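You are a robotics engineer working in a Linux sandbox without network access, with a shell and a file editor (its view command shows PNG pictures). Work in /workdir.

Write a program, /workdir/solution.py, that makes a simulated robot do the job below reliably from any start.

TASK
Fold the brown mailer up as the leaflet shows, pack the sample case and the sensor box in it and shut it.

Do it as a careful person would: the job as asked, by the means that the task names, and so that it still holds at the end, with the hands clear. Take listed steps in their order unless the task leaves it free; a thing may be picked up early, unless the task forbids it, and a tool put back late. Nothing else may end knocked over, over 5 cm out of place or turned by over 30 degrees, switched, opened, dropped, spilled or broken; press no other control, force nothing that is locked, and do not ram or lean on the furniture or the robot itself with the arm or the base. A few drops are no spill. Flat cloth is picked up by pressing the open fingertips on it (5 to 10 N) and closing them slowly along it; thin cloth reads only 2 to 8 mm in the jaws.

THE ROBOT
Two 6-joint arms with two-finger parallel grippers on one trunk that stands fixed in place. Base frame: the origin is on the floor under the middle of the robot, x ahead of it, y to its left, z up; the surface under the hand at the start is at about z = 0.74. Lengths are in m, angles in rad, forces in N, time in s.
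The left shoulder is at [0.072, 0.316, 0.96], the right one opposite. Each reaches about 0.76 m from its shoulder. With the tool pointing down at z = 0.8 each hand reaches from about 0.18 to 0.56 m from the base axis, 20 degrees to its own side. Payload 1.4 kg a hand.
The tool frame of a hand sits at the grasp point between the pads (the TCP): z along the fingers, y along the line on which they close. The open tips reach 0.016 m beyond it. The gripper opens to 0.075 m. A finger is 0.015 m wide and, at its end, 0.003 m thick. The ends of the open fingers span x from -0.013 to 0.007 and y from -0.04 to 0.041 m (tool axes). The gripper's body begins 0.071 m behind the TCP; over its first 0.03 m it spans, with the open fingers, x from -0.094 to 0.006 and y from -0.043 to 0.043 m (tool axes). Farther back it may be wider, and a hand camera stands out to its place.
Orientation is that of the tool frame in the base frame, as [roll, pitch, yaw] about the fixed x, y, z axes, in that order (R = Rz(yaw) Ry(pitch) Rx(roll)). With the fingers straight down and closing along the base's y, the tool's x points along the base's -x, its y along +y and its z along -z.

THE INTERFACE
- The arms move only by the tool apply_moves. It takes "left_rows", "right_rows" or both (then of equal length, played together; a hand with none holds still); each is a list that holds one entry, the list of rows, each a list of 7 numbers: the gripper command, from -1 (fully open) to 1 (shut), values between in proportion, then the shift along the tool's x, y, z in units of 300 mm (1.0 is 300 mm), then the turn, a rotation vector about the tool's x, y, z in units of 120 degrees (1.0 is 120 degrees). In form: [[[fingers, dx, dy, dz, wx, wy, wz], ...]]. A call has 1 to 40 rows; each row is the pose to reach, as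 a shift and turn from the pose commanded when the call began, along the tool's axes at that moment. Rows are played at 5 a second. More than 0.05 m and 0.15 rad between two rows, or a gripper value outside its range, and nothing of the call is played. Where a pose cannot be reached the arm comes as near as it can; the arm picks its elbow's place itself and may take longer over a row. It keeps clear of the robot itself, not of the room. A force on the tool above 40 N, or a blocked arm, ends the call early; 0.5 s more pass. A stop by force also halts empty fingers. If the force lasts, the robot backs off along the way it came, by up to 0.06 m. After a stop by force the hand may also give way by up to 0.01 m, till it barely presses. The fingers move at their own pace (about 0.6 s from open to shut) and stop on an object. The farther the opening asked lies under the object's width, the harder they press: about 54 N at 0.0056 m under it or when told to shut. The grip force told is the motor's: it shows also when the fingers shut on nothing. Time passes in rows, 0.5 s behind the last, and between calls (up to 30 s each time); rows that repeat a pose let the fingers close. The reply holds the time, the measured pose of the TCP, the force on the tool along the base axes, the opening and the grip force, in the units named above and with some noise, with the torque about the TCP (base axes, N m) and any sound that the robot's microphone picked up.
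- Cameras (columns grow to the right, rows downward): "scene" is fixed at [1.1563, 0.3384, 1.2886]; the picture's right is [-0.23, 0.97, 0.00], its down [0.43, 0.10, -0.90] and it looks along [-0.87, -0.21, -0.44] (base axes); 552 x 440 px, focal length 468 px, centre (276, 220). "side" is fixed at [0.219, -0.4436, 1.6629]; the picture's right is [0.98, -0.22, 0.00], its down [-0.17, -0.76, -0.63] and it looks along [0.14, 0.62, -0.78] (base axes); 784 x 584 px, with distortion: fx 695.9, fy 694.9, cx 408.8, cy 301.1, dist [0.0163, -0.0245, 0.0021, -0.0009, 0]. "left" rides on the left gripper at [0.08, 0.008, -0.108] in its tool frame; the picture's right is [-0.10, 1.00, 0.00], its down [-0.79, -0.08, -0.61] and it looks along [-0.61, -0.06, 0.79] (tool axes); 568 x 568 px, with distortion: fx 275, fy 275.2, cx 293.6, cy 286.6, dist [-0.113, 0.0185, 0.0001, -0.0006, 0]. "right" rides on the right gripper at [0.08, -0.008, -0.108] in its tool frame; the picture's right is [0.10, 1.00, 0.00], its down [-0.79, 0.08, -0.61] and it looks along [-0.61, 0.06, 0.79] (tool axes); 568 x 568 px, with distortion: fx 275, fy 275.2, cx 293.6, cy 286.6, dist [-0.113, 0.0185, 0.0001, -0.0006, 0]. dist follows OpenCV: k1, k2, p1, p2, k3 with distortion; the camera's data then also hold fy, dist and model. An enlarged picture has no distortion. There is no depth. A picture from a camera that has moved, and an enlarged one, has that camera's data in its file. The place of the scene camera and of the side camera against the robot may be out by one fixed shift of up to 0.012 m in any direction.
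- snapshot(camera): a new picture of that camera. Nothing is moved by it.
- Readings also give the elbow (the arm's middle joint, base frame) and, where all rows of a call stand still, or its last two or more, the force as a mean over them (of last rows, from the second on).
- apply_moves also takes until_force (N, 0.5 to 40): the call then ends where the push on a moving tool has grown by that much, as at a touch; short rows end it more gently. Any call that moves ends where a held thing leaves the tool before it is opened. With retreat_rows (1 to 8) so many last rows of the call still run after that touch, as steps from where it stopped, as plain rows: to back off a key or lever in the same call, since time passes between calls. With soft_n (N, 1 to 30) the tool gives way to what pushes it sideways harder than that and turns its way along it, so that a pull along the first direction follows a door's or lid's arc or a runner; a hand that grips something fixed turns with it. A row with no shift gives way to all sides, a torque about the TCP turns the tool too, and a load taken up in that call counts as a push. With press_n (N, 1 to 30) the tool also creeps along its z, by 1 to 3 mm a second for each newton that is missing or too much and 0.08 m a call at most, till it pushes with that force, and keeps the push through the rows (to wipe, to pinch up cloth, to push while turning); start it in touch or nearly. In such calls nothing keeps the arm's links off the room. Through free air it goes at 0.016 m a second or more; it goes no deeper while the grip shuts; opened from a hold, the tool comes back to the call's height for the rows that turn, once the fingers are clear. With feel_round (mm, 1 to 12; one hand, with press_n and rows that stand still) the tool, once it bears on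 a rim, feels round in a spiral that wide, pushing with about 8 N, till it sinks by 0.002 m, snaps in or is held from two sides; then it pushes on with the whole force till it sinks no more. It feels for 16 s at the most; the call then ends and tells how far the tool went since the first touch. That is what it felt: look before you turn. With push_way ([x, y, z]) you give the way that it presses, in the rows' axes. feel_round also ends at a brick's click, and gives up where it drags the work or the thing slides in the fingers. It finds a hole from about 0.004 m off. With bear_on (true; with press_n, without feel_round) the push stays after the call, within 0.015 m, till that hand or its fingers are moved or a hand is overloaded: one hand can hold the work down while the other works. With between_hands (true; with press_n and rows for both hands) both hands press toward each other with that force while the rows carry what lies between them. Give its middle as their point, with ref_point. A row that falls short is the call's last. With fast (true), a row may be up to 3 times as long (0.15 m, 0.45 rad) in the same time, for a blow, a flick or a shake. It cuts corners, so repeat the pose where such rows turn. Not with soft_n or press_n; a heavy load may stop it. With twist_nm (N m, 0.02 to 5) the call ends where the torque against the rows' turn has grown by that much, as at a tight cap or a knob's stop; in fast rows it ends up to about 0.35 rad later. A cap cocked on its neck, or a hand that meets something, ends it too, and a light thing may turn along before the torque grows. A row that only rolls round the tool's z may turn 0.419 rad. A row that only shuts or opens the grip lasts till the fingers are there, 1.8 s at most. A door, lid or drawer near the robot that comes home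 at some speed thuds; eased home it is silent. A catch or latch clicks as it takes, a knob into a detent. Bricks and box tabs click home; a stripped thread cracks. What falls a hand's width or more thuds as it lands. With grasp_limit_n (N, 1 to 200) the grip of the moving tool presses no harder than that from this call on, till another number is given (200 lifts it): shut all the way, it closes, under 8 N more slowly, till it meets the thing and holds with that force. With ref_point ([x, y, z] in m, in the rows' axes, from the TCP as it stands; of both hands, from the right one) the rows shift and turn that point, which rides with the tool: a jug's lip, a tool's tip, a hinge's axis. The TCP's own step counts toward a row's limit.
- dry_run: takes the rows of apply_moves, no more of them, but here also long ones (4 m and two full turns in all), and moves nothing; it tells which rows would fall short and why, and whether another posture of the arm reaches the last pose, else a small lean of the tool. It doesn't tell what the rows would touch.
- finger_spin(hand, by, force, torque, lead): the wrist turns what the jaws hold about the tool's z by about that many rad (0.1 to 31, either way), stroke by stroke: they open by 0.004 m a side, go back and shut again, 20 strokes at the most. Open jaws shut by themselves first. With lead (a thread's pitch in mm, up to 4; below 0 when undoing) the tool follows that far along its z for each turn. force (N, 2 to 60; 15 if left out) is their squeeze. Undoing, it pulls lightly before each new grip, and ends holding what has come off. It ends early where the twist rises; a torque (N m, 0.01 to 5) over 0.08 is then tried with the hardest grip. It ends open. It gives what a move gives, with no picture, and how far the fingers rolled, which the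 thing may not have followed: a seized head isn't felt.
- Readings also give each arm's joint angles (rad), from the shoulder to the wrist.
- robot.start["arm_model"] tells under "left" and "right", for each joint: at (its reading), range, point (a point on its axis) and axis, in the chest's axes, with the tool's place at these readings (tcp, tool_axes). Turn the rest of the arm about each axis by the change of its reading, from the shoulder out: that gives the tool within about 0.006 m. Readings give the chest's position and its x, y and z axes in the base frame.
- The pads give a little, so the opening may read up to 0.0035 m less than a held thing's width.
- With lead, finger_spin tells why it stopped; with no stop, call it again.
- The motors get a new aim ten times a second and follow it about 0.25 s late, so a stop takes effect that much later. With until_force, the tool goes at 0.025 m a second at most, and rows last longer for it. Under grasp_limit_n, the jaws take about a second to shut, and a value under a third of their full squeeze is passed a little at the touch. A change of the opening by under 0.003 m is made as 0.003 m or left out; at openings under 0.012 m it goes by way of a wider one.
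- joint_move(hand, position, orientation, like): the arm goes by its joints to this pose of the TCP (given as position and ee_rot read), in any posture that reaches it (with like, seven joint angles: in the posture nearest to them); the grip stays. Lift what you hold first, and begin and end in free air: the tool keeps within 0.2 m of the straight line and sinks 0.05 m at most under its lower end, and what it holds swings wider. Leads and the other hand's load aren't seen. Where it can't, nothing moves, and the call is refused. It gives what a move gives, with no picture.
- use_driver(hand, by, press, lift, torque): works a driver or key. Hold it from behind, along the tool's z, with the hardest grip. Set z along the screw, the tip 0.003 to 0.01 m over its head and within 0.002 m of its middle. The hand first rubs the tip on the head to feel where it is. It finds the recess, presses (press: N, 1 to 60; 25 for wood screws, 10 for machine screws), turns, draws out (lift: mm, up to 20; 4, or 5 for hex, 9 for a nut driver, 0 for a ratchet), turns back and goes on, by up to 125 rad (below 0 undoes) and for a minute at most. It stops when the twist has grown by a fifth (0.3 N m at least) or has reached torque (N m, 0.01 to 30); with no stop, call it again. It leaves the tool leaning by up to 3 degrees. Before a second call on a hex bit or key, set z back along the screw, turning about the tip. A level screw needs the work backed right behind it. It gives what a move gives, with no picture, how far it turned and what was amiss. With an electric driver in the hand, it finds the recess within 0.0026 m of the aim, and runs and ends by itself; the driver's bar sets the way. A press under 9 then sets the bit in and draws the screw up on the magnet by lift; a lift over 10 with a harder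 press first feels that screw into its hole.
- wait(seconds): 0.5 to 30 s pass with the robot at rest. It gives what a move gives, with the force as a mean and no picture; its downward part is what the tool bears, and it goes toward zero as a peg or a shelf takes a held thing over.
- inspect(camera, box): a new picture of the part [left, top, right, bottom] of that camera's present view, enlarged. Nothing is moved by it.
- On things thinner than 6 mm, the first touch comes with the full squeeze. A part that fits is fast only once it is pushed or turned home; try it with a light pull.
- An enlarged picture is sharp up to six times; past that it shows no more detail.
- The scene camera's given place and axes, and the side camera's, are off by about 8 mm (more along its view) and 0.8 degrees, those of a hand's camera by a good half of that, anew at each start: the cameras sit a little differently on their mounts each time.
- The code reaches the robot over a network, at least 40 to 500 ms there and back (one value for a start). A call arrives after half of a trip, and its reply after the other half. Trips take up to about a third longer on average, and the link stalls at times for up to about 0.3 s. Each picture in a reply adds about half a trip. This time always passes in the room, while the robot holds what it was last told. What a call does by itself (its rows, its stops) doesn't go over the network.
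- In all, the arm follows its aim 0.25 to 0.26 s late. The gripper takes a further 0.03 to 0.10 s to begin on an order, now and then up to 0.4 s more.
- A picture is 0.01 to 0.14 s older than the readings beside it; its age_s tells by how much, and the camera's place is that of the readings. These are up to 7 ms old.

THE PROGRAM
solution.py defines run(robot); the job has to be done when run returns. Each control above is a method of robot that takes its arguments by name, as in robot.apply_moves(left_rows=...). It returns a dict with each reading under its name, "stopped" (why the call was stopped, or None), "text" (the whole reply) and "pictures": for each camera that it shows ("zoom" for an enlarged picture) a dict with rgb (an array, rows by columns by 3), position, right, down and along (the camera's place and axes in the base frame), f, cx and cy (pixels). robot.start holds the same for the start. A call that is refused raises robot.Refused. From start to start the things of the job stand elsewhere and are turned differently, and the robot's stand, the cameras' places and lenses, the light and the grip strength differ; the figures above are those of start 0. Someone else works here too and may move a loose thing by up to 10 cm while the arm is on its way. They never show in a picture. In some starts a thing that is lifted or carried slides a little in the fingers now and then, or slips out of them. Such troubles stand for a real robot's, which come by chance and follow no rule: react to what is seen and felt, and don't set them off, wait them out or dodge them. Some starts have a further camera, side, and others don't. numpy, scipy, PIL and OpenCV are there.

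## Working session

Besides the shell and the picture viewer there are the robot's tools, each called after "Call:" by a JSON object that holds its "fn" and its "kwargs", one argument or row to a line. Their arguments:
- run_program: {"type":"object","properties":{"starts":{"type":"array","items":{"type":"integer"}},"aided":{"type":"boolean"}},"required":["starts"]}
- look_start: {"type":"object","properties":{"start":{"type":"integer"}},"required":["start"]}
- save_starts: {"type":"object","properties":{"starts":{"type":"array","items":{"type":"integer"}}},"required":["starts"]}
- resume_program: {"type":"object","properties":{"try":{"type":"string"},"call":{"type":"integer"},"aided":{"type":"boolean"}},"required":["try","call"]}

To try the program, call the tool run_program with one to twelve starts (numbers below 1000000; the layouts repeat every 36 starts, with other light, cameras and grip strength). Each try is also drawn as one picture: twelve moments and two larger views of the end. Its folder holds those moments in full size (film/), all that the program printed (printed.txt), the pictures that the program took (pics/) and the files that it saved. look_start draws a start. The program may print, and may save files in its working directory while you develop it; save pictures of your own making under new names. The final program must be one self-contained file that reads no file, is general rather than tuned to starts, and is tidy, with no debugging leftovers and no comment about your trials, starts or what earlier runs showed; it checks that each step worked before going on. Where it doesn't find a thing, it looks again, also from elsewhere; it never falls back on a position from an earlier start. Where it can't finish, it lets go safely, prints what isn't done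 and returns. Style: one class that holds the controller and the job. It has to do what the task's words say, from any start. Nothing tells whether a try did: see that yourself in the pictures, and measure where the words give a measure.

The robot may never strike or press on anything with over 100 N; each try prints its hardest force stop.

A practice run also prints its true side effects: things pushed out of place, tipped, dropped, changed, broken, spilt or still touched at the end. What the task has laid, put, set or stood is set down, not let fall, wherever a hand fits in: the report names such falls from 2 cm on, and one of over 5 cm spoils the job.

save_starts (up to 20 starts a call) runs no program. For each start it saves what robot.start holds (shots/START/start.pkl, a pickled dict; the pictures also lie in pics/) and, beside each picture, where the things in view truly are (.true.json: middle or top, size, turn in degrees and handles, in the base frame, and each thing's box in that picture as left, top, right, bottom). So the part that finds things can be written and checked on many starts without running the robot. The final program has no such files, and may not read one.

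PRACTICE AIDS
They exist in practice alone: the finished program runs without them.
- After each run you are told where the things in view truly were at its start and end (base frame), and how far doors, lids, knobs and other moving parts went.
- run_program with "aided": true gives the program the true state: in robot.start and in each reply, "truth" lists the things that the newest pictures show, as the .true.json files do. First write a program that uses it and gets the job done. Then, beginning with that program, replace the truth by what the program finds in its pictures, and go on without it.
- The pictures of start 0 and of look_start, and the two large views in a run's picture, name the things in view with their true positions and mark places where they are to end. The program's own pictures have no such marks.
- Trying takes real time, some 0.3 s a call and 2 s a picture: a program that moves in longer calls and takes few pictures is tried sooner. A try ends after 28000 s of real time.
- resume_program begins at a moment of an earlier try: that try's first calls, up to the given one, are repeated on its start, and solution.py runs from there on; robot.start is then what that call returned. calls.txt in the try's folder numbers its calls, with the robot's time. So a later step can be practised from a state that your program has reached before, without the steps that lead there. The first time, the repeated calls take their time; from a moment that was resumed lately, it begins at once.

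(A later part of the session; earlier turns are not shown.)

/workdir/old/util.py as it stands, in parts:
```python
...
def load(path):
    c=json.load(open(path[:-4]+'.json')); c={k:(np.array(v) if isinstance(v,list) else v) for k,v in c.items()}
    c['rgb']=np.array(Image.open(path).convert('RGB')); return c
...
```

```bash
cd /workdir; cat src/d_job.py; cat dev/mk.sh; cat dev/l.sh; cat dev/sum.sh
```

```text
    # ------------------------------------------------------------ finding things

    def attempt(self, what, act, tries=4):
        """Do a step, and after a mishap let go, find the mailer again and repeat it."""
        for left in range(tries, 0, -1):
            try:
                return act()
            except RuntimeError as mishap:
                if left == 1:
                    raise
                print(f'Trying again to {what}: {mishap}.')
                self.let_go()
                self.find_mailer()

    def let_go(self):
        """Open the fingers a little, draw both hands back and take them out of the way."""
        for s in SIDES:
            if self.headroom(s, self.joints[s], self.gap[s]) < 25:
                self.grip(s, max(self.gap[s], min(self.read_gap(s) + 14, OPEN)), push=NO_PUSH, grasp_limit_n=200)
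                self.go(s, self.by(s, (0, 0, 15), back=50))
        for s in sorted(SIDES, key=lambda t: self.route(t, self.posture(t, self.rest(t)[0]), self.gap[t])[1]):
            self.retire(s)

    def overview(self, sides=SIDES, aside=0):
        """Pictures of the whole table."""
        pictures = []
        for s in sides:
            for eye, target, roll in (((330, -400, 380), (470, -500, 0), -40), ((270, -300, 380), (380, -350, 0), 40),
                                      ((330, -200, 380), (470, 100, 0), 40), ((330, -200, 380), (470, -50, 0), -40)):
                eye, target = np.multiply(eye, (1, s, 1)), np.multiply(target, (1, s, 1))
                self.travel(s, self.viewpoint(s, eye - aside * (X / 2 + Z), target, s * roll))
                pictures.append(self.shoot(s))
            self.retire(s)
        return pictures

    def search(self, thing, pictures, middle, spread):
        return hunt(self.views(pictures), marks(thing, self.scene), middle, spread, self.table if thing in ITEMS else None)

    def sight(self, s, *guesses, picture=None):
        """Look, and insist that the mailer is seen."""
        seen = self.look(s, *guesses, picture=picture)
        if seen['mailer'] < 0.5:
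            raise RuntimeError('the mailer is not where it was')
        return seen

    def find_mailer(self):
        """Look the table over, and find where the mailer has got to and how it is folded."""
        for aside in (0, 60):
            pictures, state, cov = self.overview(aside=aside), self.state.copy(), self.cov.copy()
            place, _ = self.search('mailer', pictures, self.value('mailer'), (160, 160, 60))
            pictures = self.clearest(pictures, planar(*place))[:3]
            self.refold(pictures, [self.value('mailer'), place])
            if np.mean([self.look(picture['hand'], picture=picture)['mailer'] for picture in pictures]) > 0.55:
                return
            self.state, self.cov = state, cov
        raise RuntimeError('cannot find the mailer')

    def clearest(self, pictures, box):
        """Pictures in the order of how much they show of the blank at a pose."""
        return sorted(pictures, key=lambda picture: -shade(self.views([picture]), 'card', carried(box, OUTLINE))[1].sum())

    def survey(self):
        """Find the flat blank, the items, and the free part of the table."""
        self.let_go()
        pictures = [picture for s in SIDES for picture in self.find_blank(s)]
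        self.table = table_map(self.views(pictures), self.box)
        x, y, _ = TABLE_CELLS.transpose(2, 0, 1)
        self.depth = min(x[(self.table < 8) & (abs(y) < 150) & (x > 600)], default=900) + 4
        self.note('depth',self.depth)
        for item in ITEMS:
            self.find_item(item, pictures)

    def find_blank(self, s):
        """Find the flat blank with a hand whose flaws are not known yet, and learn them roughly."""
        for aside in (0, 40, 80):
            pictures, state, cov = self.overview([s], aside), self.state.copy(), self.cov.copy()
            place, score = self.search('blank', pictures, (420, 50, 0), (260, 400, 180))
            self.note('blank',place,score)
            self.believe('mailer', place, (30, 30, 5))
            if min([self.look(s, picture=picture)['mailer'] for picture in self.clearest(pictures, self.box)][:2]) > 0.6:
                self.attempt('measure the hands against the blank', lambda: self.calibrate(s, 3))
                return pictures
            self.state, self.cov = state, cov
        raise RuntimeError('cannot find the mailer')

    def calibrate(self, s, count):
        """Look at the flat blank in varied postures, to learn where the hand and its camera truly are."""
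        rng, middle, offers = np.random.default_rng(0), carried(self.box, (0, 60, 0)), []
        for _ in range(3000):
            R = lean(np.r_[polar(rng.uniform(0, 360)), 0], rng.uniform(-35, 5), -s * rng.uniform(-10, 40))
            sight = R @ unit(TIP - self.mount[s][:3, 3] + 15 * X)
            T = pose(R, middle - sight * rng.uniform(230, 330) - R @ self.mount[s][:3, 3])
            q = self.posture(s, T)
            if len(offers) < 50 and leeway(q) > 0.08 and self.headroom(s, q, OPEN) > 30:
                offers.append((T, q))
            if len(offers) == 50:
                break
        chosen, tips = offers[:1], 0
        while chosen and len(chosen) < count:
            chosen.append(max(offers, key=lambda offer: min(np.linalg.norm(offer[1] - q) for _, q in chosen)))
        while chosen:
            T, _ = chosen.pop(int(np.argmin([abs(q - self.joints[s]).max() for _, q in chosen])))
            self.travel(s, (T, OPEN))
            picture = self.shoot(s)
            tips += self.find_fingertips(s, picture)
            if self.look(s, picture=picture)['mailer'] < 0.5:
                raise RuntimeError('the mailer is not where it was')
        self.retire(s)
        if tips < 2:
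            raise RuntimeError('the fingertips did not show')

    def find_item(self, item, pictures=()):
        for aside in (None, 0, 40, 80)[not pictures:]:
            pictures = pictures if aside is None else self.overview(aside=aside)
            place, score = self.search(item, pictures, (480, 50, 0), (350, 680, 180))
            self.note(item,place,score)
            if score > 0.55:
                return self.believe(item, (*place, 0), (6, 6, 6, 0.01))
        raise RuntimeError('cannot find the ' + item)

    # ------------------------------------------------------------ handling the items

    def grasps(self, item):
        """Ways to take an item across its width, as hand and tool pose in the item's frame, the upright first."""
        ways = grid(SIDES, SIDES, (0, 12, -12, 24, -24, 36, -36), (0, 6, -6), (0, 15, -15, 30, -30))
        for s, flip, along, across, offset in sorted(ways, key=lambda w: abs(w[2:]) @ (1, 3, 0.7)):
            R = lean(flip * X, along, across)
            low = (ITEMS[item][1] / 2 + 10) * abs(R[2, 1]) + 6 * abs(R[2, 0])
            yield int(s), pose(R, np.array([offset, 0, max(5, 2 + low)]) - R @ TIP)

    def grasp(self, item, upright=False):
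        """The best grasp within reach for an item where it lies, or None."""
        place = planar(*self.value(item))
        for s, hold in self.grasps(item):
            if upright and hold[2, 2] > -0.999:
                return None
            if all(self.reachable(s, pose(p=z * Z) @ place @ hold, OPEN, 0.06) for z in (0, 45)):
                return s, hold
        return None

    def still_there(self, s, item):
        """Look at an item from close by; if it has been moved, find it again."""
        before = self.value(item)
        self.doubt(item, (5, 5, 4, 0))
        if (self.look(s)[item] or 0) > 0.6:
            return np.linalg.norm(self.value(item) - before) < 12
        place, score = self.search(item, [self.shoot(s)], before[:3], (130, 130, 180))
        self.note(item,'near',place,score)
        self.believe(item, (*place, 0), (6, 6, 6, 0.01)) if score > 0.55 else self.find_item(item)
        return False

    def rake(self, item):
        """Draw an item that lies too far off nearer, with the shut fingertips pressed on its top."""
        def room(pull):
            corners = footprint(item, pose(p=pull) @ planar(*place))
            return min(20, from_things(np.c_[corners, np.zeros((6, 2))], placed(self.scene))[:len(PANELS)].min())

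        def raking(tilt, roll):
            R = lean(about(Z, roll) @ home, *tilt * home[:2])
            return [(pose(R, top + shift - R @ TIP), 0) for shift in (40 * Z, 0, pull)]

        place = self.value(item)
        top = np.r_[place[:2], ITEMS[item][2] + 4]
        s = min(SIDES, key=lambda t: np.linalg.norm(SHOULDER[t] - top))
        home = unit((SHOULDER[s] - top) * (1, 1, 0))
        pull = max((100 * about(Z, turn) @ home for turn in (0, 20, -20, 40, -40)), key=room)
        way = self.choose(itertools.starmap(raking, itertools.product((25, 35, 45, 55, 65), (90, -90))), lambda way: {s: way})
        if way is None:
            raise RuntimeError(f'the {item} is out of reach')
        self.travel(s, way[0])
        if self.still_there(s, item):
            shift = pose(p=(self.value(item) - place)[:3] * (1, 1, 0))
            self.bear_down(s, (shift @ way[1][0], 0), 4)
            self.go(s, (shift @ way[2][0], 0), step=7)
            self.rep(s,'raked')
            self.ease_off(s)
            self.believe(item, self.value(item) + np.r_[pull, 0], (10, 10, 10, 0.01))
            self.still_there(s, item)

    def pick(self, item, upright=False):
        """Take an item off the table; gives the hand and the tool's pose in the item's frame."""
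        for _ in range(6):
            way = self.grasp(item, upright) or self.grasp(item)
            if way is None:
                self.rake(item)
                continue
            s, hold = way
            if self.headroom(-s, self.joints[-s], self.gap[-s]) < 60:
                self.retire(-s)
            self.travel(s, (pose(p=45 * Z) @ planar(*self.value(item)) @ hold, OPEN))
            if self.still_there(s, item):
                T = planar(*self.value(item)) @ hold
                self.go(s, (pose(p=28 * Z) @ T, OPEN), (T, OPEN), step=7, hold=2)
                self.grip(s, 0, hold=6, grasp_limit_n=12)
                self.rep(s,'grasp')
                if self.holds(s, item):
                    self.forget(item)
                    return s, hold
                self.grip(s, OPEN, grasp_limit_n=200)
                self.go(s, self.by(s, (0, 0, 45)))
        raise RuntimeError('cannot grasp the ' + item)

    def holds(self, s, item):
        return abs(self.read_gap(s) - ITEMS[item][1]) < 6

    def carry(self, s, item, *way, **options):
        self.go(s, *[(T, 0) for T in way], **options)
        if not self.holds(s, item):
            self.grip(s, OPEN, grasp_limit_n=200)
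            self.go(s, self.by(s, (0, 0, 60)))
            self.retire(s)
            self.find_item(item)
            raise RuntimeError(f'the {item} slipped out')

    def slide_plan(self, goal):
        """Poses of the blank on its way to a goal; a long turn is made where the table has most room."""
        now = self.value('mailer')
        turn = wrapped(goal[2] - now[2])
        start, end = (carried(planar(*place), PIVOT)[:2] for place in (now, goal))
        stops = [np.r_[start, now[2]], np.r_[end, now[2] + turn]]
        if abs(turn) > 35:
            middle = min(end[0], self.depth - 295), end[1]
            first = min(np.linalg.norm(middle - start) / 5, abs(turn) - 30) * np.sign(turn)
            stops[1:1] = np.r_[middle, now[2] + first], np.r_[middle, now[2] + turn - 25 * np.sign(turn)]
        path = [stops[0], *[p for a, b in zip(stops[:-1], stops[1:])
                            for p in np.linspace(a, b, int(abs((b - a) / (25, 25, 7)).max()) + 2)[1:]]]
        return [planar(*place) @ pose(p=-PIVOT) for place in path]

    def spare_place(self, item):
        """A function that tells how far a place for an item is from the mailer's way and from the table's edge."""
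        outline = np.vstack([OUTLINE, grid((-200, 200), (-95, 95), [0])])
        swept = np.vstack([carried(T, outline)[:, :2] for T in self.slide_plan((self.flat_x, 0, -90))]
                          + [grid(range(260, 500, 20), (-265, 265))])

        def spare(place):
            corners = footprint(item, planar(*place))
            return np.linalg.norm(swept[:, None] - corners, axis=2).min(), sample(self.table, table_cell(corners)).min()

        return spare

    def swing(self, s, start, end):
        """Tool poses from one to another, turning the way that the wrist allows, without a dip."""
        postures = np.linspace(self.posture(s, start), self.posture(s, end), 7)
        way = [actual(s, self.state[FLAWS[s]], q, np.zeros(6), NO_PUSH) for q in postures]
        return [pose(T[:3, :3], p) for T, p in zip(way, np.linspace(start[:3, 3], end[:3, 3], 7))]

    def park(self, item, s, hold):
        """Set a held item down out of the mailer's way, where it can be taken with an upright hand."""
        here, up = self.aim(s), pose(p=30 * Z)
        places = grid(range(240, 600, 20), -s * np.arange(240, 560, 15), range(0, 360, 30))
        room = np.array([*map(self.spare_place(item), places)])
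        far = np.linalg.norm(places[:, :2] - SHOULDER[s][:2], axis=1)
        merit = np.minimum(np.minimum(room[:, 0], 3 * room[:, 1] - 30), 65) - np.maximum(far - 420, 0) / 2
        turned = abs(wrapped(places[:, 2] - flat(here @ np.linalg.inv(hold))[2]))
        merit -= np.linalg.norm(places[:, :2] - here[:2, 3], axis=1) / 40 + turned / 30
        for place in places[np.argsort(-merit)]:
            T = planar(*place) @ hold
            if self.reachable(s, T, 50) and all(self.reachable(s, P, 50) for P in self.swing(s, up @ here, up @ T)[2::2]):
                break
        self.note('park',place)
        self.carry(s, item, up @ here, step=10)
        self.carry(s, item, *self.swing(s, up @ here, up @ T))
        self.carry(s, item, pose(p=-Z) @ T, step=5)
        self.grip(s, OPEN, grasp_limit_n=200)
        self.believe(item, (*place, 0), (6, 6, 6, 0.01))
        self.go(s, self.by(s, (0, 0, 60)))
        if (self.look(s)[item] or 0) < 0.5:
            self.find_item(item)
        self.retire(s)

    def clear_away(self):
        for item in ITEMS:
            if self.spare_place(item)(self.value(item))[0] < 35 or not self.grasp(item, upright=True):
                self.park(item, *self.pick(item))

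    @property
    def flat_x(self):
        """How far from the robot the flat blank is worked on: its lid must stay short of what stands behind."""
        return max(np.clip(self.depth - 332, 325, 390), self.depth - 440)

    @property
    def wall_x(self):
        """How far from the robot the front wall is raised."""
        return max(390, self.flat_x)

    @property
    def tray_x(self):
        """How far from the robot the side walls are rolled: the floor must lie wholly on the table."""
        return max(365, self.depth - 464)


# usage: sh dev/mk.sh "run/checkpoint" "stage()" ...
F=$1; shift
(echo "import os; os.environ['OMP_NUM_THREADS']=os.environ['OPENBLAS_NUM_THREADS']='1'"; cat src/[a-y]_*.py src/z_end.py dev/harness.py dev/exp.py) > solution.py
python3 - "$F" "$@" >> solution.py <<'Q'
import sys; print('FROM=%r; STAGES=%r'%(sys.argv[1],sys.argv[2:]))
Q
python3 -m py_compile solution.py
[ -n "$F" ] && python3 -c "import pickle;print('resume at call',pickle.load(open('/workdir/runs/$F.pkl','rb'))['n'])"
true
# usage: sh dev/l.sh RUN:START from to [grep -v]
d=runs/$(echo $1 | sed 's/:/_start/'); awk -v a=$2 -v b=$3 '$1+0>=a && $1+0<=b' $d/log.txt | grep -Ev "CHECK|File|~~${4:+|$4}" | sed -E 's/\[ +/[/g; s/ +\]/]/g; s/  +/ /g; s/\. / /g; s/\.\]/]/g; s/ look / /; s/ gap 7[45][.0-9]*//' | cut -c1-${W:-125}
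# usage: sh dev/sum.sh RUN  -> one-screen summary
for d in runs/$1_*; do echo "## $d $(grep CHECKPOINT $d/log.txt | tail -1 | cut -d' ' -f3-)"; grep -E "MISHAP|ROUTE|stopped|out of reach|Error|near |shove|^[0-9]+ depth${2:+|$2}" $d/log.txt | sed -E "s/\[ +/[/g; s/  +/ /g; s/'//g; s/\[(attempt, )?f, /[/" | cut -c1-${W:-140} | head -${H:-8}; done
```

```bash
cd /workdir; cat dev/harness.py; cat tmp/v.py; cat tmp/ck.py; ls runs | grep ^113; ls runs/113_start58 | head -30
```

```text
# ================= development harness (not part of the final program)
import pickle,os,time,traceback,json
np.set_printoptions(precision=1,suppress=True,linewidth=200)
def hinge_name(n):
    n=n.replace('brown mailer ',''); s=1 if n.startswith('right') else -1
    for k,v in (('tuck flap','flap'),('wing',('wing',s)),('lid','lid'),('front ear',('front ear',s)),('back ear',('back ear',s)),('outer',('outer',s)),('top',('ridge',s)),('inner',('inner',s)),('front wall','front'),('back wall','back')):
        if k in n: return v
def short(n): return n[:5] if isinstance(n,str) else 'rl'[n[1]<0]+''.join(w[0] for w in n[0].split())
def truth_scene(things,scene=None):
    sc=np.full(SCENE_SIZE,np.nan) if scene is None else scene.copy()
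    for t in things:
        c=np.array(t.get('centre',[0,0,0]))*1e3
        if t['name']=='brown mailer': sc[:3]=c[0],c[1],t['yaw']
        elif t['name'] in ITEMS: sc[SLOT[t['name']]]=c[0],c[1],t['yaw'],t['foot_top_z'][0]*1e3-TABLE
        elif 'now' in t: sc[SLOT[hinge_name(t['name'])]]=t['now']
    return sc
class Spy:
    def __init__(s,robot,dev): s.robot=robot; s.dev=dev; s.start=robot.start; s.Refused=robot.Refused
    def __getattr__(s,name):
        def call(**k):
            d=s.dev; d.n+=1; r=getattr(s.robot,name)(**k)
            for l in r['text'].split('\n'):
                if l.startswith(('stopped','heard','left hand','right hand')): d.note('   >',l[:200])
            d.truth=r.get('truth',[])
            return r
        return call
class Dev(Packer):
    def __init__(s,robot):
        s.log=open('log.txt','a'); s.n=0; s.told={}; s.bias=None; s.tell=True
        s.robot=Spy(robot,s)
        if not FROM: Packer.__init__(s,s.robot)
    def note(s,*a): print(s.n,*[round(float(x),2) if isinstance(x,(float,np.floating)) else x for x in a],file=s.log,flush=True)
    def save(s,name):
        d={k:v for k,v in s.__dict__.items() if k not in('robot','log','views','skip')}; d['reply']={k:v for k,v in s.reply.items() if k!='pictures'}
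        pickle.dump(d,open(f'{name}.pkl','wb')); s.note('CHECKPOINT',name,'t',s.reply['clock'],'real %.0f'%(time.time()-T0),'cpu %.0f'%time.process_time())
    def shoot(s,h):
        p=Packer.shoot(s,h); p['dev']=d=dict(h=h,n=s.n,reply=dict({k:v for k,v in s.reply.items() if k!='pictures'},truth=s.truth),pic={k:v for k,v in p.items() if k not in('light','tint','card','clear','rgb','white','red','blue','green','hand','stance')},jpg=cv2.imencode('.png',p['rgb'])[1],**{k:pickle.loads(pickle.dumps(getattr(s,k))) for k in('state','cov','sent','push','grey','joints','gap','heading','mount')})
        os.makedirs('looks',exist_ok=True); pickle.dump(d,open(f'looks/{s.n:04d}.pkl','wb')); return p
    def look(s,h,*g,picture=None,**k):
        picture=picture or s.shoot(h); c0=s.camera(picture); b0=s.box; d=picture['dev']; d.update(state=s.state.copy(),cov=s.cov.copy(),guesses=g,kw=k); s.shot=d['reply']
        seen=Packer.look(s,h,*g,picture=picture,**k); d.update(after=s.state.copy()); pickle.dump(d,open(f'looks/{d["n"]:04d}.pkl','wb'))
        tr=truth_scene(s.shot.get('truth',[])); sc=s.scene; txt=[]
        tip=lambda c,b:carried(np.linalg.inv(b)@c@np.linalg.inv(s.mount[h]),TIP)
        txt.append(f'd{tip(s.camera(picture),s.box)-tip(c0,b0)} box{sc[:3]}')
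        if np.isfinite(tr[0]):
            e=sc[:3]-tr[:3]; e[2]=wrapped(e[2]); txt.append(f'e{e}')
        for n in HINGES:
            i=SLOT[n]; bad=abs(sc[i]-tr[i])>3
            if bad or abs(sc[i]-s.told.get(n,0))>2.5: txt.append(f'{short(n)}={sc[i]:.0f}'+(f'!{tr[i]:.0f}' if bad else '')+(f'({seen[n]:.1f})' if seen[n] is not None else '(-)')); s.told[n]=sc[i]
        for n in ITEMS:
            i=SLOT[n]
            if sc[i][0]>0 and seen[n] is not None and (np.linalg.norm(sc[i]-s.told.get(n,0))>1.5):
                e=(sc[i]-tr[i])[:3]; e[2]=wrapped(e[2],180); txt.append(f'{short(n)}{sc[i][:3]}({seen[n]:.1f})'+(f'e{e}' if np.isfinite(e[0]) else '')); s.told[n]=sc[i].copy()
        s.note('look',NAME[h][0],'%.2f'%seen['mailer'],*txt); return seen
    def play(s,rows,options):
        n=len(rows[min(rows)]); worst={}
        for k in range(n):
            A={h:balls(h,inverse(h,rows[h][k][0] if h in rows else s.sent[h]),rows[h][k][1] if h in rows else s.gap[h]) for h in SIDES}
            worst['arms']=min(worst.get('arms',99),from_arm(A[1],A[-1])+4)
            for h in rows: worst['body']=min(worst.get('body',99),from_body(h,A[h])); worst['limit']=min(worst.get('limit',99),1000*leeway(inverse(h,rows[h][k][0]))+1)
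        bad={k:round(v) for k,v in worst.items() if v<10}
        if bad: s.note('TIGHT',[NAME[h] for h in rows],bad)
        Packer.play(s,rows,options)
    def route(s,h,goal,gap):
        r=Packer.route(s,h,goal,gap)
        if r[1]>5: s.note('ROUTE lacks',NAME[h],r[1])
        return r
    def find_fingertips(s,h,p):
        k=Packer.find_fingertips(s,h,p); s.note('tips',k,s.state[FLAWS[h]][28:31]); return k
    def peek(s,h,tag=''):
        s.robot.snapshot(camera=NAME[h]); s.rep(h,tag)
    def rep(s,h,tag=''):
        e=s.box[:3,:3].T@(carried(s.tool(h),TIP)-carried(s.aim(h),TIP)); tr=truth_scene(s.truth)
        s.note(tag,NAME[h][0],'err',e,'gap %.1f'%s.read_gap(h),*([f'box{tr[:3]}'] if np.abs(tr[:3]-s.told.get('box',0)).max()>1.5 and not s.told.update(box=tr[:3]) else []),*[f'{short(n)}:{tr[SLOT[n]]:.0f}' for n in HINGES if abs(tr[SLOT[n]]-s.told.get(n,0))>3])
def _wrap(name):
    def f(s,*a,**k):
        if name in s.skip: return
        s.note('==',name,*a); r=getattr(Packer,name)(s,*a,**k); s.save(f'{name}{s.n}'); return r
    setattr(Dev,name,f)
for _n in 'survey clear_away crease_blank stand_walls latch fold_tray pack crease_flap fold_wings lower_lid tuck'.split(): _wrap(_n)
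def _let_go(s):
    import sys
    e=sys.exc_info()[1]
    if e is not None: s.note('MISHAP',e,[f.name for f in traceback.extract_tb(e.__traceback__)][1:]); s.save(f'mishap{s.n}')
    Packer.let_go(s)
Dev.let_go=_let_go; Dev.skip=()
def _rest(s,k): s.skip='survey clear_away crease_blank fold_tray pack'.split()[:k]; s.work()
Dev.go_on=_rest
T0=time.time()
def run(robot):
    cv2.setNumThreads(1)
    b=Dev(robot)
    if FROM: b.trim={s:np.zeros(3) for s in SIDES}; b.locked=set(); b.lid_down=False; b.__dict__.update(pickle.load(open('/workdir/runs/'+FROM+'.pkl','rb')))
    try:
        for st in STAGES:
            b.note('==',st); eval('b.'+st); b.save(''.join(c for c in st if c.isalnum() or c in '-_'))
    except Exception:
        b.note(traceback.format_exc()[-900:]); print(traceback.format_exc()[-300:])
import sys
exec(''.join(open(f'/workdir/src/{n}.py').read() for n in('a_base','b_see','c_ctl'))); exec(open('/workdir/dev/vis.py').read())
ims=[]
for n in sys.argv[2:]:
    b,h,p=restore(glob.glob(f'/workdir/runs/{sys.argv[1].replace(":","_start") if ":" in sys.argv[1] else sys.argv[1]+"_*"}/looks/{int(n):04d}.pkl')[0]); b.state=b.d.get('after',b.state)
    ims.append(overlay(p,b.camera(p),b.scene))
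sheet(ims,min(len(ims),2 if len(ims)==4 else 3),int(os.environ.get('PW',568)))
import sys
exec(''.join(open(f'/workdir/src/{n}.py').read() for n in('a_base','b_see','c_ctl','d_job','e_fold','e_walls','f_pack','g_shut'))); exec(open('/workdir/dev/vis.py').read())
class Q(Packer):
    tell=True
    def note(s,*a): print(*a)
def ck(p):
    b=Q.__new__(Q); b.locked=set(); b.__dict__.update(pickle.load(open(f'/workdir/runs/{p.replace(":","_start")}.pkl','rb'))); return b
113_start104
113_start37
113_start44
113_start45
113_start49
113_start53
113_start58
113_start59
113_start61
113_start66
113_start70
113_start75
calls.txt
clear_away58.pkl
crease_blank175.pkl
film
film.png
log.txt
looks
mishap192.pkl
mishap232.pkl
pics
printed.txt
solution.py
survey34.pkl
work.pkl
```

```bash
cd /workdir; W=170 sh dev/l.sh 113:58 165 200; echo; W=170 sh dev/l.sh 113:37 160 200 | head -40
```

```text
166 ease l err [1.2 -2.7 1.5] rbe:65 ri:12
167 lift l err [1.3 -2.5 -2] rbe:65 ri:12
168 bend l err [-1.9 -2.8 -4.1] rbe:65 ri:12 lr:7 li:6
169 pried l err [-5.6 -3.4 -4.8] rbe:65 ri:12 lr:18 li:25
170 set l err [-1.4 -6.4 -2.4] rbe:65 ri:12 li:7
171 swept l err [-2.8 -2.4 -3.2] rbe:65 ri:12 lo:104 lr:10 li:15
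173 l 0.88 d[-1.2 0.6 0] box[384 -4.1 -89.3] e[-2 0.9 0.7] rbe=69!65(-) ri=9!12(0.8) lo=52(0.9) lr=6(-) li=4!10(0.8)
175 == fold_tray
178 r 0.79 d[-0 -0.1 0.1] box[383.9 -4.2 -89.2] e[-2.1 0.8 0.8] rbe=65(0.7) ri=9!12(1.0) li=4!10(-)
180 pinch r err [-1 0.3 1] gap 2.2 rbe:79 ri:12 li:10
181 top r err [-0.4 -2.3 2] gap 1.9 box[383 -1 -89] back:62 rfe:30 rbe:86 ro:48 ri:12 li:10
187 r 0.75 d[-1.5 3.6 0.4] box[390.5 -1.3 -90.7] e[-0.5 1.7 0.3] back=23(0.2) rfe=50(0.6) ro=43(0.2) rr=7!4(-) ri=8!12(0.9) li=4!10(0.9)
190 r 0.72 d[1.5 2.1 -0.1] box[388.3 0.3 -90.6] e[-2.7 3.3 0.4] ro=47!43(0.5) rr=7!4(-) ri=9!12(0.2) li=4!10(0.9)
190 TIGHT ['right'] {'body': 7}
191 TIGHT ['right'] {'body': 7}
192 pinch r err [2.2 -3 -3.4] gap 33.8 box[394 7 -92] ro:43 rr:4 ri:12 lo:48 li:10
192 MISHAP the fingers missed the card ['f', 'fold_tray', 'crease_wall', 'crank', 'take', 'check_pinch']
192 TIGHT ['right'] {'body': 7}

161 l 0.89 d[-1.5 0.2 -0.1] box[372.6 1.7 -90.1] e[3.6 -0.3 -0.1] rfe=64(0.9) rbe=70!66(-) ro=52!48(0.7) ri=7!15(-) lo=50(0.9) lr=6(-) li=7!12(0.8)
163 == fold_tray
166 r 0.74 d[1.4 0.3 0.1] box[372 2.7 -89.9] e[3 -0.3 0.1] rbe=67(0.7) ro=51!48(0.4) ri=7!15(0.8) li=7!12(-)
168 pinch r err [-1 -0.3 -0.5] gap 2.0 rbe:80 ro:48 ri:15 li:12
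169 top r err [-5.5 -5.3 -0.7] gap 2.0 box[379 8 -90] back:62 rfe:33 rbe:83 ro:46 ri:15 li:11
175 r 0.72 d[-2.8 6.8 0.3] box[390.7 -3 -91.5] e[3.7 -4 0.5] back=24(0.2) rfe=63!51(0.7) rbe=70!66(0.3) ro=39(0.3) rr=12!6(0.7) ri=6!15(0.9) lfe=64(1.0) lo=47(0.8) li=7!1
176 choose 14.78
178 r 0.73 d[2.6 1.6 0.2] box[389.2 0.1 -91.3] e[2.2 -0.9 0.7] rfe=52(0.7) rbe=66(0.6) rr=13!6(-) ri=7!15(-) lfe=67(0.6) li=7!11(0.7)
178 TIGHT ['right'] {'body': 5}
179 TIGHT ['right'] {'body': 5}
180 pinch r err [-4.1 -1 -1.3] gap 2.0 box[388 3 -92] rfe:76 rr:6 ri:15 li:11
181 top r err [-3.2 4.1 2.9] gap 2.0 box[397 3 -91] front:40 rfe:84 rr:6 ri:15 li:11
187 r 0.75 d[2.8 -8 0.3] box[399 2.6 -90.1] e[3 -0.4 -0.1] front=18(1.0) rfe=51!67(0.9) rr=14!6(-) ri=6!15(0.9) li=7!11(0.9)
187 == stand_walls
193 r 0.62 d[1.3 -1.4 0] box[400.1 3.8 -90.1] e[4.1 0.8 -0.1] rfe=66(0.7) rr=14!6(-) ri=6!15(-) li=7!11(-)
197 swept r err [0.1 -11.2 -4] box[397 3 -89] front:35 rr:6 ri:15 li:11
199 swept r err [-0.4 0.4 1.2] box[399 3 -89] front:65 rr:6 ri:15 li:11
```

```bash
cd /workdir; W=170 sh dev/l.sh 113:58 192 240 | head -30; PW=450 python3 tmp/v.py 113:58 187 190; ls runs/113_start58/film; ls runs/113_start58/pics | tail -30 | tr '\n' ' '
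```

```text
192 pinch r err [2.2 -3 -3.4] gap 33.8 box[394 7 -92] ro:43 rr:4 ri:12 lo:48 li:10
192 MISHAP the fingers missed the card ['f', 'fold_tray', 'crease_wall', 'crank', 'take', 'check_pinch']
192 TIGHT ['right'] {'body': 7}
214 l 0.43 d[-2.6 1.8 0] box[395.1 5.6 -91.1] e[-4.9 -2.4 0.9] front=14!0(-) back=0(-) rfe=0!52(-) ro=4!43(-) rr=1(-) ri=1!12(0.1) lfe=78!66(0.7) lbe=63!66(0.7) lo=4!48(0
214 r 0.38 d[1.6 -0.6 -0.3] box[395.6 6.7 -91.1] e[-4.4 -1.3 0.9] front=15!0(-) rfe=0!52(0.0) ro=4!43(0.0) ri=1!12(0.0) lfe=78!66(-) lbe=63!66(0.6) lo=9!48(-) li=2!10(0.1
214 r 0.63 d[0.4 -0.1 0.2] box[395.7 6.9 -91.1] e[-4.3 -1.1 0.9] front=15!0(0.8) back=1!22(-) rfe=-0!52(-) ro=4!43(-) ri=1!12(-) lfe=81!66(0.1) lo=9!48(-) lr=2!5(-) li=2!
232 l 0.53 d[-0.4 -4 0] box[399.3 9.6 -91.5] e[-0.7 1.6 0.5] front=-9!0(0.7) back=-7!22(-) lid=8(-) rfe=52(0.2) ro=56!43(0.2) rr=4(-) ri=5!12(0.0) lfe=0!66(-) lbe=65(0.6)
232 l 0.34 d[0 0 0] box[399.3 9.6 -91.5] e[-0.7 1.6 0.5] front=-9!0(-) back=-7!22(-) ro=56!43(-) ri=5!12(-) lfe=0!66(-) lo=4!48(-) lr=1!5(-) li=1!10(-)
232 r 0.45 d[-1.7 0.5 -0.2] box[394 7.6 -89.9] e[-6 -0.4 2.1] front=-10!0(-) rbe=62(0.3) ro=51!43(0.3) ri=1!12(0.3) lfe=0!66(-) lbe=61!66(0.6) lo=6!48(-) li=2!10(0.0)
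232 MISHAP cannot find the mailer ['attempt', 'find_mailer']
00_0s.png
01_29s.png
02_59s.png
03_88s.png
04_118s.png
05_153s.png
06_206s.png
07_256s.png
08_319s.png
09_396s.png
10_493s.png
11_603s.png
239_right.json 239_right.png 241_right.json 241_right.png 243_right.json 243_right.png 246_left.json 246_left.png 248_left.json 248_left.png 251_left.json 251_left.png 253_left.json 253_left.png 257_right.json 257_right.png 259_right.json 259_right.png 261_right.json 261_right.png 263_right.json 263_right.png 266_left.json 266_left.png 268_left.json 268_left.png 270_left.json 270_left.png 273_left.json 273_left.png 
```

View /workdir/tmp/a.png

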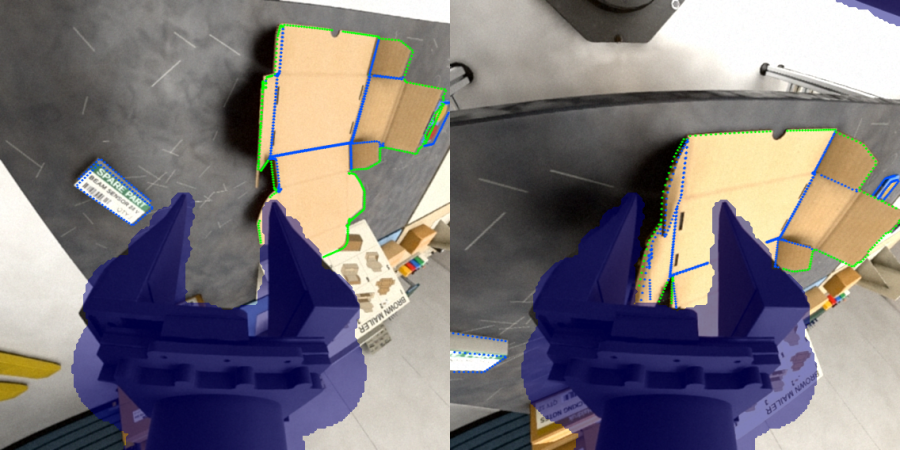

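```bash
cd /workdir; cat > tmp/tip.py <<'Q'
import pickle,glob,sys
for d in sorted(glob.glob(f'runs/{sys.argv[1]}_*')):
    out=[];last=None
    for f in sorted(glob.glob(d+'/looks/*.pkl')):
        n=int(f[-8:-4])
        if n<120: continue
        t=pickle.load(open(f,'rb'))['reply'].get('truth',[])
        m=[x for x in t if x['name']=='brown mailer']
        if m:
            z=m[0]['centre'][2]
            if last is None or abs(z-last)>0.003: out.append((n,z)); last=z
    mis=[l.split()[0] for l in open(d+'/log.txt') if 'MISHAP' in l or '== fold_tray' in l]
    print(d,out[:5],mis[:5])
Q
python3 tmp/tip.py 113; W=150 sh dev/l.sh 113:45 185 215 | head -12; grep -h -A1 "top r" runs/113_*/log.txt | grep -o "back:[0-9]*\|back=[0-9!]*" | tr '\n' ' '
```

```text
runs/113_start104 [(122, 0.741), (175, 0.766)] ['152', '169', '209']
runs/113_start37 [(123, 0.741)] ['163']
runs/113_start44 [] ['40', '60', '80', '100']
runs/113_start45 [(122, 0.741), (185, 0.766)] ['173', '185', '223']
runs/113_start49 [(122, 0.741)] ['182']
runs/113_start53 [(121, 0.741)] ['59', '115', '288', '305', '327']
runs/113_start58 [(124, 0.741), (198, 0.766)] ['175', '192', '232']
runs/113_start59 [(124, 0.741)] ['53', '90', '118', '146', '174']
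runs/113_start61 [(121, 0.741), (230, 0.755)] ['180', '197', '219', '224', '264']
runs/113_start66 [(123, 0.742), (233, 0.766)] ['62', '210', '227', '267']
runs/113_start70 [(127, 0.741), (201, 0.761)] ['178', '195', '235']
runs/113_start75 [(120, 0.741), (197, 0.761)] ['174', '191', '231']
185 r 0.30 d[0 0 0] box[390 0 -90] e[-6 -3 1] back=30(-) rfe=64!50(-) ro=50!42(-) ri=7!12(-) lr=7!4(-) li=7!12(-)
185 MISHAP the mailer is not where it was ['f', 'fold_tray', 'crease_wall', 'sight']
205 l 0.70 d[0.7 0.5 0.1] box[392.4 -0 -90.7] e[-3.6 -3 0.3] front=3!0(0.8) back=-1!22(-) rfe=-3!50(0.0) ro=6!42(-) rr=2(-) ri=1!12(0.1) lfe=74!67(-) 
205 l 0.53 d[-1.4 -0.6 0.2] box[393.7 -1.3 -90.5] e[-2.3 -4.3 0.5] front=7!0(-) rfe=-4!50(-) ro=6!42(0.0) rr=1!4(-) ri=1!12(0.1) lfe=79!67(0.5) lbe=61
205 r 0.37 d[0.5 0.4 -0.2] box[393.7 -1 -90.5] e[-2.3 -4 0.5] front=10!0(-) rfe=-5!50(0.0) ro=6!42(0.0) rr=1!4(-) ri=1!12(0.0) lfe=81!67(-) lbe=61!65(
back:63 back=24 back:62 back=24 back:62 back=30 back:63 back=23 back:91 back:63 back=23 back:62 back=24 back:62 back=25 back:62 back=23 back:63 back=23 back:62 back=23 back:63 back=23 back:63 back=23 
```

```bash
cd /workdir; cat src/b_see.py
```

```text
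# ---------------------------------------------------------------- seeing

def project(picture, points):
    """Pixels of points given in the camera's frame; what lies behind or far aside falls outside the picture."""
    xy = points[..., :2] / np.maximum(points[..., 2:], 1e-3)
    x, y = xy[..., 0], xy[..., 1]
    k1, k2, p1, p2, _ = picture.get('dist', [0] * 5)
    r2 = np.minimum(x * x + y * y, 4)
    scale = 1 + r2 * (k1 + r2 * k2) + 2 * (p1 * y + p2 * x)
    return np.stack([picture['f'] * (x * scale + p2 * r2) + picture['cx'],
                     picture.get('fy', picture['f']) * (y * scale + p1 * r2) + picture['cy']], -1)


def mounted(picture):
    """The camera's pose as the motors read it."""
    return pose(frame(picture['along'], picture['right']), 1000 * np.array(picture['position']) - TABLE * Z)


def pixels(picture, camera, points):
    return project(picture, (points - camera[:3, 3]) @ camera[:3, :3])


def sample(image, uv, border=0):
    uv = np.clip(uv, -99, 9999).astype('f4').reshape(len(uv), -1, 2), uv.shape[:-1]
    values = cv2.remap(image, uv[0], None, cv2.INTER_LINEAR, borderValue=border)
    return values.reshape(uv[1] + image.shape[2:])


def develop(picture, camera, arms, grey):
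    """Add to a picture what is read from it: colours, where it shows card, and where no arm hides the view."""
    picture['light'] = cv2.GaussianBlur(picture['rgb'].astype('f4'), (0, 0), 0.7) + 40
    smooth = cv2.GaussianBlur(picture['light'], (0, 0), 1.0)
    picture['tint'] = tint = np.log(smooth[..., [0, 1]] / smooth[..., [1, 2]]) - grey
    glare = (smooth[..., 0] > 285) & (smooth[..., 2] < 270)
    tint[glare, 0] = np.maximum(tint[glare, 0], 0.03)
    picture['card'] = np.clip((tint.sum(2) - 0.1) / 0.08, 0, 1) * (tint.min(2) > 0.02).astype('f4')
    rows, columns = (size // 3 for size in tint.shape[:2])
    lens = np.array([[picture['f'], 0, picture['cx']], [0, picture['fy'], picture['cy']], [0, 0, 1]])
    uv = (grid(range(rows), range(columns))[:, None, ::-1] + 0.5) * tint.shape[0] / rows - 0.5
    xy = cv2.undistortPoints(uv, lens, np.array(picture['dist'], float))[:, 0]
    sights, radii = (arms[:, :3] - camera[:3, 3]) @ camera[:3, :3], arms[:, 3] * 1.1 + 3.5
    tangents = (sights ** 2).sum(1) - radii ** 2
    hidden = unit(np.c_[xy, np.ones(len(xy))]) @ sights[tangents > 0].T > np.sqrt(tangents[tangents > 0])
    picture['clear'] = cv2.resize(1 - hidden.any(1).reshape(rows, columns).astype('f4'), tint.shape[1::-1])


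def cast(poses, eye, points):
    """For rays from the eye through points: the share of the way to the first face hit, and that face's normal."""
    normals = PLANES[..., :3] @ poses[:, :3, :3].transpose(0, 2, 1)
    height = ((eye - poses[:, None, :3, 3]) * normals).sum(2) + PLANES[..., 3]
    rate = (normals.astype('f4') @ (points - eye).T.astype('f4')) + np.float32(1e-9)
    share = -height.astype('f4')[..., None] / rate
    enter = np.where(rate < 0, share, 0)
    first = enter.max(1)
    first[(first >= np.where(rate > 0, share, np.inf).min(1)) | (first <= 0)] = 99
    body, ray = first.argmin(0), np.arange(len(points))
    return first[body, ray], normals[body, enter[body, :, ray].argmax(1)], body


def edge_points(edges, poses, shift=0):
    T = poses[edges[:, 0].astype(int)]
    return np.einsum('nij,nj->ni', T[:, :3, :3], edges[:, 1:4] + shift) + T[:, :3, 3]


def visible(picture, camera, scene):
    """The edge points that should show: their rows, pixels, normals, weights, and on which side no card lies."""
    poses, eye = placed(scene), camera[:3, 3]
    points = edge_points(EDGES, poses)
    keep = sample(picture['clear'], pixels(picture, camera, points)) > 0.99
    edges, points = EDGES[keep], points[keep]
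    keep = (1 - cast(poses, eye, points)[0]) * np.linalg.norm(points - eye, axis=1) < 1.0
    edges, points = edges[keep], points[keep]
    uv = pixels(picture, camera, points)
    way, across = edge_points(edges, poses, edges[:, 4:7]) - points, edge_points(edges, poses, edges[:, 7:] * Z) - points
    along = pixels(picture, camera, points + way) - uv
    normal = unit(along + 1e-9) @ [[0, 1], [-1, 0]]
    aside = unit(np.cross(points - eye, way))
    aside *= 4 / ((pixels(picture, camera, points + aside) - uv) * normal).sum(1)[:, None]
    (near, face, body), (far, other, second) = cast(poses, eye, points - aside), cast(poses, eye, points + aside)
    rise = ((near[:, None] * (points - aside - eye) - far[:, None] * (points + aside - eye)) * face).sum(1)
    differ = ((face * other).sum(1) < 0.93) | (abs(rise) > 5) | (np.maximum(near, far) == 99)
    band = abs(((pixels(picture, camera, points + across) - uv) * normal).sum(1))
    keep = differ & (np.minimum(near, far) < 99) & ((((points - eye) * across).sum(1) > 0) | (band > 4))
    bare = ((far == 99) | (second >= len(PANELS))) * 1 - ((near == 99) | (body >= len(PANELS)))
    weight = np.minimum(np.linalg.norm(along, axis=1) / 1.5, 1.5)
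    return edges[keep], uv[keep], normal[keep], weight[keep], bare[keep]


def steps_across(picture, edges, uv, normal, bare, reach):
    """Strength and exact offset of the brightness steps along each edge point's normal."""
    offsets = np.arange(-reach - 5, reach + 6)
    line = uv[:, None] + offsets[:, None] * normal[:, None]
    along = (normal @ [[0, 2], [-2, 0]])[:, None]
    light = sum(sample(picture['light'], line + k * along, (40,) * 3) for k in (-1, 0, 1))
    card, clear = sample(picture['card'], line), sample(picture['clear'], line)
    step = np.linalg.norm((light[:, 2:] - light[:, :-2]) / (light[:, 2:] + light[:, :-2]), axis=2)
    before, here, after = step[:, 3:-5], step[:, 4:-4], step[:, 5:-3]
    strength = np.maximum(here - 0.02, 0) / (here + 0.04) * ((here >= before) & (here > after))
    strength *= np.minimum(clear[:, 2:-8], clear[:, 8:-2]) > 0.99
    low, high, bare = card[:, :-10], card[:, 10:], bare[:, None]
    inside, outside = np.where(bare > 0, low, high), np.where(bare > 0, high, low)
    fits = np.where(bare, np.maximum(inside, card[:, 5:-5]) * (1 - 0.6 * outside), 0.8 * np.maximum(low, high))
    strength *= np.where(edges[:, :1] < len(PANELS), fits, 1)
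    exact = offsets[5:-5] + np.clip((before - after) / (2 * (before + after - 2 * here) - 1e-9), -0.5, 0.5)
    return strength.astype('f4'), exact.astype('f4')


def align(slope, weight, strength, exact, starts, blurs, spent):
    """Pull many starts onto the steps found, coarse to fine; slope is pixels per unit of spread."""
    reach, rows, size = strength.shape[1] // 2, np.arange(len(slope)), slope.shape[1]
    squares = (slope[:, :, None] * slope[:, None]).reshape(len(slope), -1).astype('f4')

    def blurred(table, blur):
        return cv2.GaussianBlur(table, (0, 1), blur, borderType=cv2.BORDER_CONSTANT) * blur * 2.507

    def cells(z):
        return rows, np.clip(np.rint(z @ slope.T).astype(int) + reach, 0, 2 * reach)

    z = starts
    for blur in blurs:
        mass = blurred(strength, blur) + 1e-6
        goal, trust = blurred(strength * exact, blur) / mass, weight[:, None] * mass / (mass + 0.3) / (1 + blur ** 2)
        for _ in range(2):
            at = cells(z)
            information = (trust[at].astype('f4') @ squares).reshape(-1, size, size) + np.eye(size)
            z = np.linalg.solve(information, ((trust[at] * goal[at]) @ slope - spent)[..., None])[..., 0]
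    return z, np.minimum(mass[cells(z)], 0.8), information


def fit(picture, camera, scene, doubt):
    """Fit the scene's edges to a picture.

    The unknowns are a step of the camera and a change of the scene, with covariance `doubt`.
    Gives a score, the change, its covariance, and for each body how much of it showed and how well.
    """
    root, rng = np.linalg.cholesky(doubt), np.random.default_rng(0)
    z = np.zeros(len(doubt))
    for tries, blurs in ((96, (6, 3, 1.5)), (32, (3, 1.5)), (1, (1.5, 1.1))):
        change = root @ z
        edges, uv, normal, weight, bare = visible(picture, stepped(camera, change[:6]), scene + change[6:])
        if len(edges) < 20:
            return -1e3, 0 * z, doubt, np.zeros(len(BODIES)), np.zeros(len(BODIES))
        points, slope = edge_points(edges, placed(scene + change[6:])), []
        for k, nudge in enumerate(np.diag(np.sqrt(np.diag(doubt)) * 1e-2)):
            moved = edge_points(edges, placed(scene + (change + nudge)[6:])) if k >= 6 else points
            shifted = pixels(picture, stepped(camera, (change + nudge)[:6]), moved)
            slope.append(((shifted - uv) * normal).sum(1) / nudge[k])
        slope = np.transpose(slope) @ root
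        reach = int(np.clip(3 * np.percentile(np.linalg.norm(slope, axis=1), 95), 10, 70)) if tries > 1 else 8
        strength, exact = steps_across(picture, edges, uv, normal, bare, reach)
        starts = rng.normal(size=(tries, len(z))) * np.linspace(0, 1.5, tries)[:, None]
        if tries < 96:
            starts *= rng.random(starts.shape) < 0.15
        step, match, information = align(slope, weight, strength, exact, starts, blurs, z)
        score = (match - 0.25) @ weight - 0.5 * ((z + step) ** 2).sum(1)
        best = score.argmax()
        z = z + step[best]
    body = edges[:, 0].astype(int)
    weight = weight * np.where((bare == 0) & (body < len(PANELS)), 0.3, 1)
    shown = np.bincount(body, weight, len(BODIES))
    quality = np.bincount(body, weight * (match[0] > 0.25), len(BODIES)) / np.maximum(shown, 1e-6)
    return score[0], root @ z, root @ np.linalg.solve(information[0], root.T), shown, quality


def colours(picture, camera):
    """Add maps (0 to 1) of the colours that the items have, bright ones judged against the table."""
    red_green, green_blue = picture['tint'].transpose(2, 0, 1)
    light, card = picture['light'].mean(2), picture['card']
    spots = pixels(picture, camera, grid(range(300, 660, 15), range(-380, 460, 15), [0]))
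    bare = sample(light, spots)[(sample(picture['clear'], spots) > 0.99) & (sample(card, spots) < 0.1)]
    bright = np.clip((light / (np.median(bare) if len(bare) > 20 else 120) - 1.3) / 0.15, 0, 1)
    maps = {'white': bright * (1 - card) * (red_green + green_blue > -0.15),
            'blue': (-red_green - green_blue - 0.15) / 0.1, 'red': (red_green - np.maximum(green_blue, 0) - 0.15) / 0.1,
            'green': (np.minimum(-red_green, 2 * green_blue + 0.03) - 0.03) / 0.05}
    picture.update({name: np.clip(image, 0, 1).astype('f4') for name, image in maps.items()})


def shade(views, colour, points):
    """How much of a colour the views show at the points, and how many views show each."""
    found = seen = 0
    for picture, camera in views:
        uv = pixels(picture, camera, points)
        clear = sample(picture['clear'], uv)
        found, seen = found + clear * sample(picture[colour], uv), seen + clear
    return found, seen


TABLE_CELLS = grid(range(100, 900, 8), range(-720, 720, 8), [0]).reshape(100, 180, 3)


def table_cell(points):
    return (points[..., 1::-1] - TABLE_CELLS[0, 0, 1::-1]) / 8


def table_map(views, blank_pose):
    """For each cell, how far it lies inside the free table top; the blank and small things do not count."""
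    (white, seen), (card, _) = (shade(views, colour, TABLE_CELLS) for colour in ('white', 'card'))
    covered = np.zeros(seen.shape, 'u1')
    cv2.fillConvexPoly(covered, cv2.convexHull(np.rint(table_cell(carried(blank_pose, OUTLINE))).astype('i4')), 1)
    card = card * (1 - cv2.dilate(covered, np.ones((9, 9), 'u1')))
    beyond = cv2.morphologyEx((white + card > 0.4 * seen - 0.01).astype('u1'), cv2.MORPH_CLOSE, np.ones((3, 3), 'u1'))
    _, labels, stats, _ = cv2.connectedComponentsWithStats(beyond)
    beyond &= stats[labels, cv2.CC_STAT_AREA] > 220
    return 8 * cv2.distanceTransform(1 - beyond, cv2.DIST_L2, 5)


def marks(thing, scene):
    """Points of a thing with the colour they should show (weight above 0) or should not."""
    if thing == 'sample case':
        rim = np.vstack([grid((-54, 0, 54), (-22, 22), [15]), grid((-54, 0, 54), (-14, 14), [15])])
        return [(rim, 'blue', 0.6), (grid((15, 30, 45), (-12, 12), [19]), 'red', 0.4)]
    if thing == 'sensor box':
        ring = np.vstack([grid((-40, 0, 40), (-48, 48), [0]), grid((-76, 76), (-20, 20), [0])])
        return [(grid(range(-44, 45, 22), (-19, -8, 3), [20]), 'white', 0.7),
                (grid(range(-44, 45, 22), (13, 19), [20]), 'green', 0.5), (ring, 'white', -0.7)]
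    if thing == 'blank':
        points = grid(range(-270, 271, 36), range(-160, 360, 36), [CARD / 2])
        off = np.array([from_things(np.r_[point, 0][None], placed(0 * scene))[:len(PANELS)].min() for point in points])
        return [(points[off <= 0], 'card', 1), (points[(off > 15) & (off < 60)], 'card', -1)]
    angles = {name: scene[SLOT[name]] for name in HINGES}
    points = []
    for name, (_, _, _, outline) in PANELS.items():
        corners = cv2.convexHull(np.array(outline, 'f4'))[:, 0]
        corners = corners - 7 * unit(corners - corners.mean(0))
        points.extend(carried(folded(name, angles), np.c_[corners, np.full(len(corners), CARD / 2)]))
    return [(np.array(points), 'card', 1)]


def hunt(views, marked, middle, spread, table=None):
    """The x, y and yaw within `spread` of `middle` at which the marks fit the views best, and how well."""
    def score(places):
        cos, sin = polar(places[:, 2:])
        total = 0 if table is None else np.minimum(sample(table, table_cell(places[:, :2])) / 20 - 1, 0)
        for points, colour, weight in marked:
            x, y, z = points.T
            world = np.stack([places[:, :1] + cos * x - sin * y, places[:, 1:2] + sin * x + cos * y, z + 0 * cos], -1)
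            found, seen = shade(views, colour, world.astype('f4'))
            total = total + weight * ((found + 0.03) / (seen + 0.1)).mean(1)
        return total

    rng = np.random.default_rng(0)
    places = middle + rng.uniform(-1, 1, (8000, 3)) * spread
    for size in (16, 9, 5, 2.5):
        best = places[np.argsort(-score(places))[:int(6 * size)]]
        places = np.vstack([best, np.repeat(best, 25, 0) + rng.normal(size=(25 * len(best), 3)) * [size, size, size / 2]])
    scores = score(places)
    return places[scores.argmax()], scores.max()


def apex(picture, uv):
    """Pixel of the fingertip that is expected near uv, if it stands out against card."""
    left, top = np.rint(uv).astype(int) - 32
    window = cv2.resize(picture['rgb'][top:top + 76, left:left + 64, 0], None, fx=4, fy=4, interpolation=cv2.INTER_CUBIC)
    dark, light = np.percentile(window, [3, 75])
    count, labels = cv2.connectedComponents((window < (dark + light) / 2).astype('u1'))
    if light - dark < 70 or not labels[-1].any():
        return None
    finger = labels == np.bincount(labels[-1])[1:].argmax() + 1
    first = np.argmax(finger.sum(1) > 6)
    widths = finger[first:first + 48].sum(1) / 4
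    if first == 0 or len(widths) < 48 or not (5 < widths[16] < 12 and 12 < widths[47] < 22):
        return None
    return np.array([left + (np.nonzero(finger[first:first + 8])[1].mean() + 0.5) / 4 - 0.5, top + first / 4 - 0.5])
```

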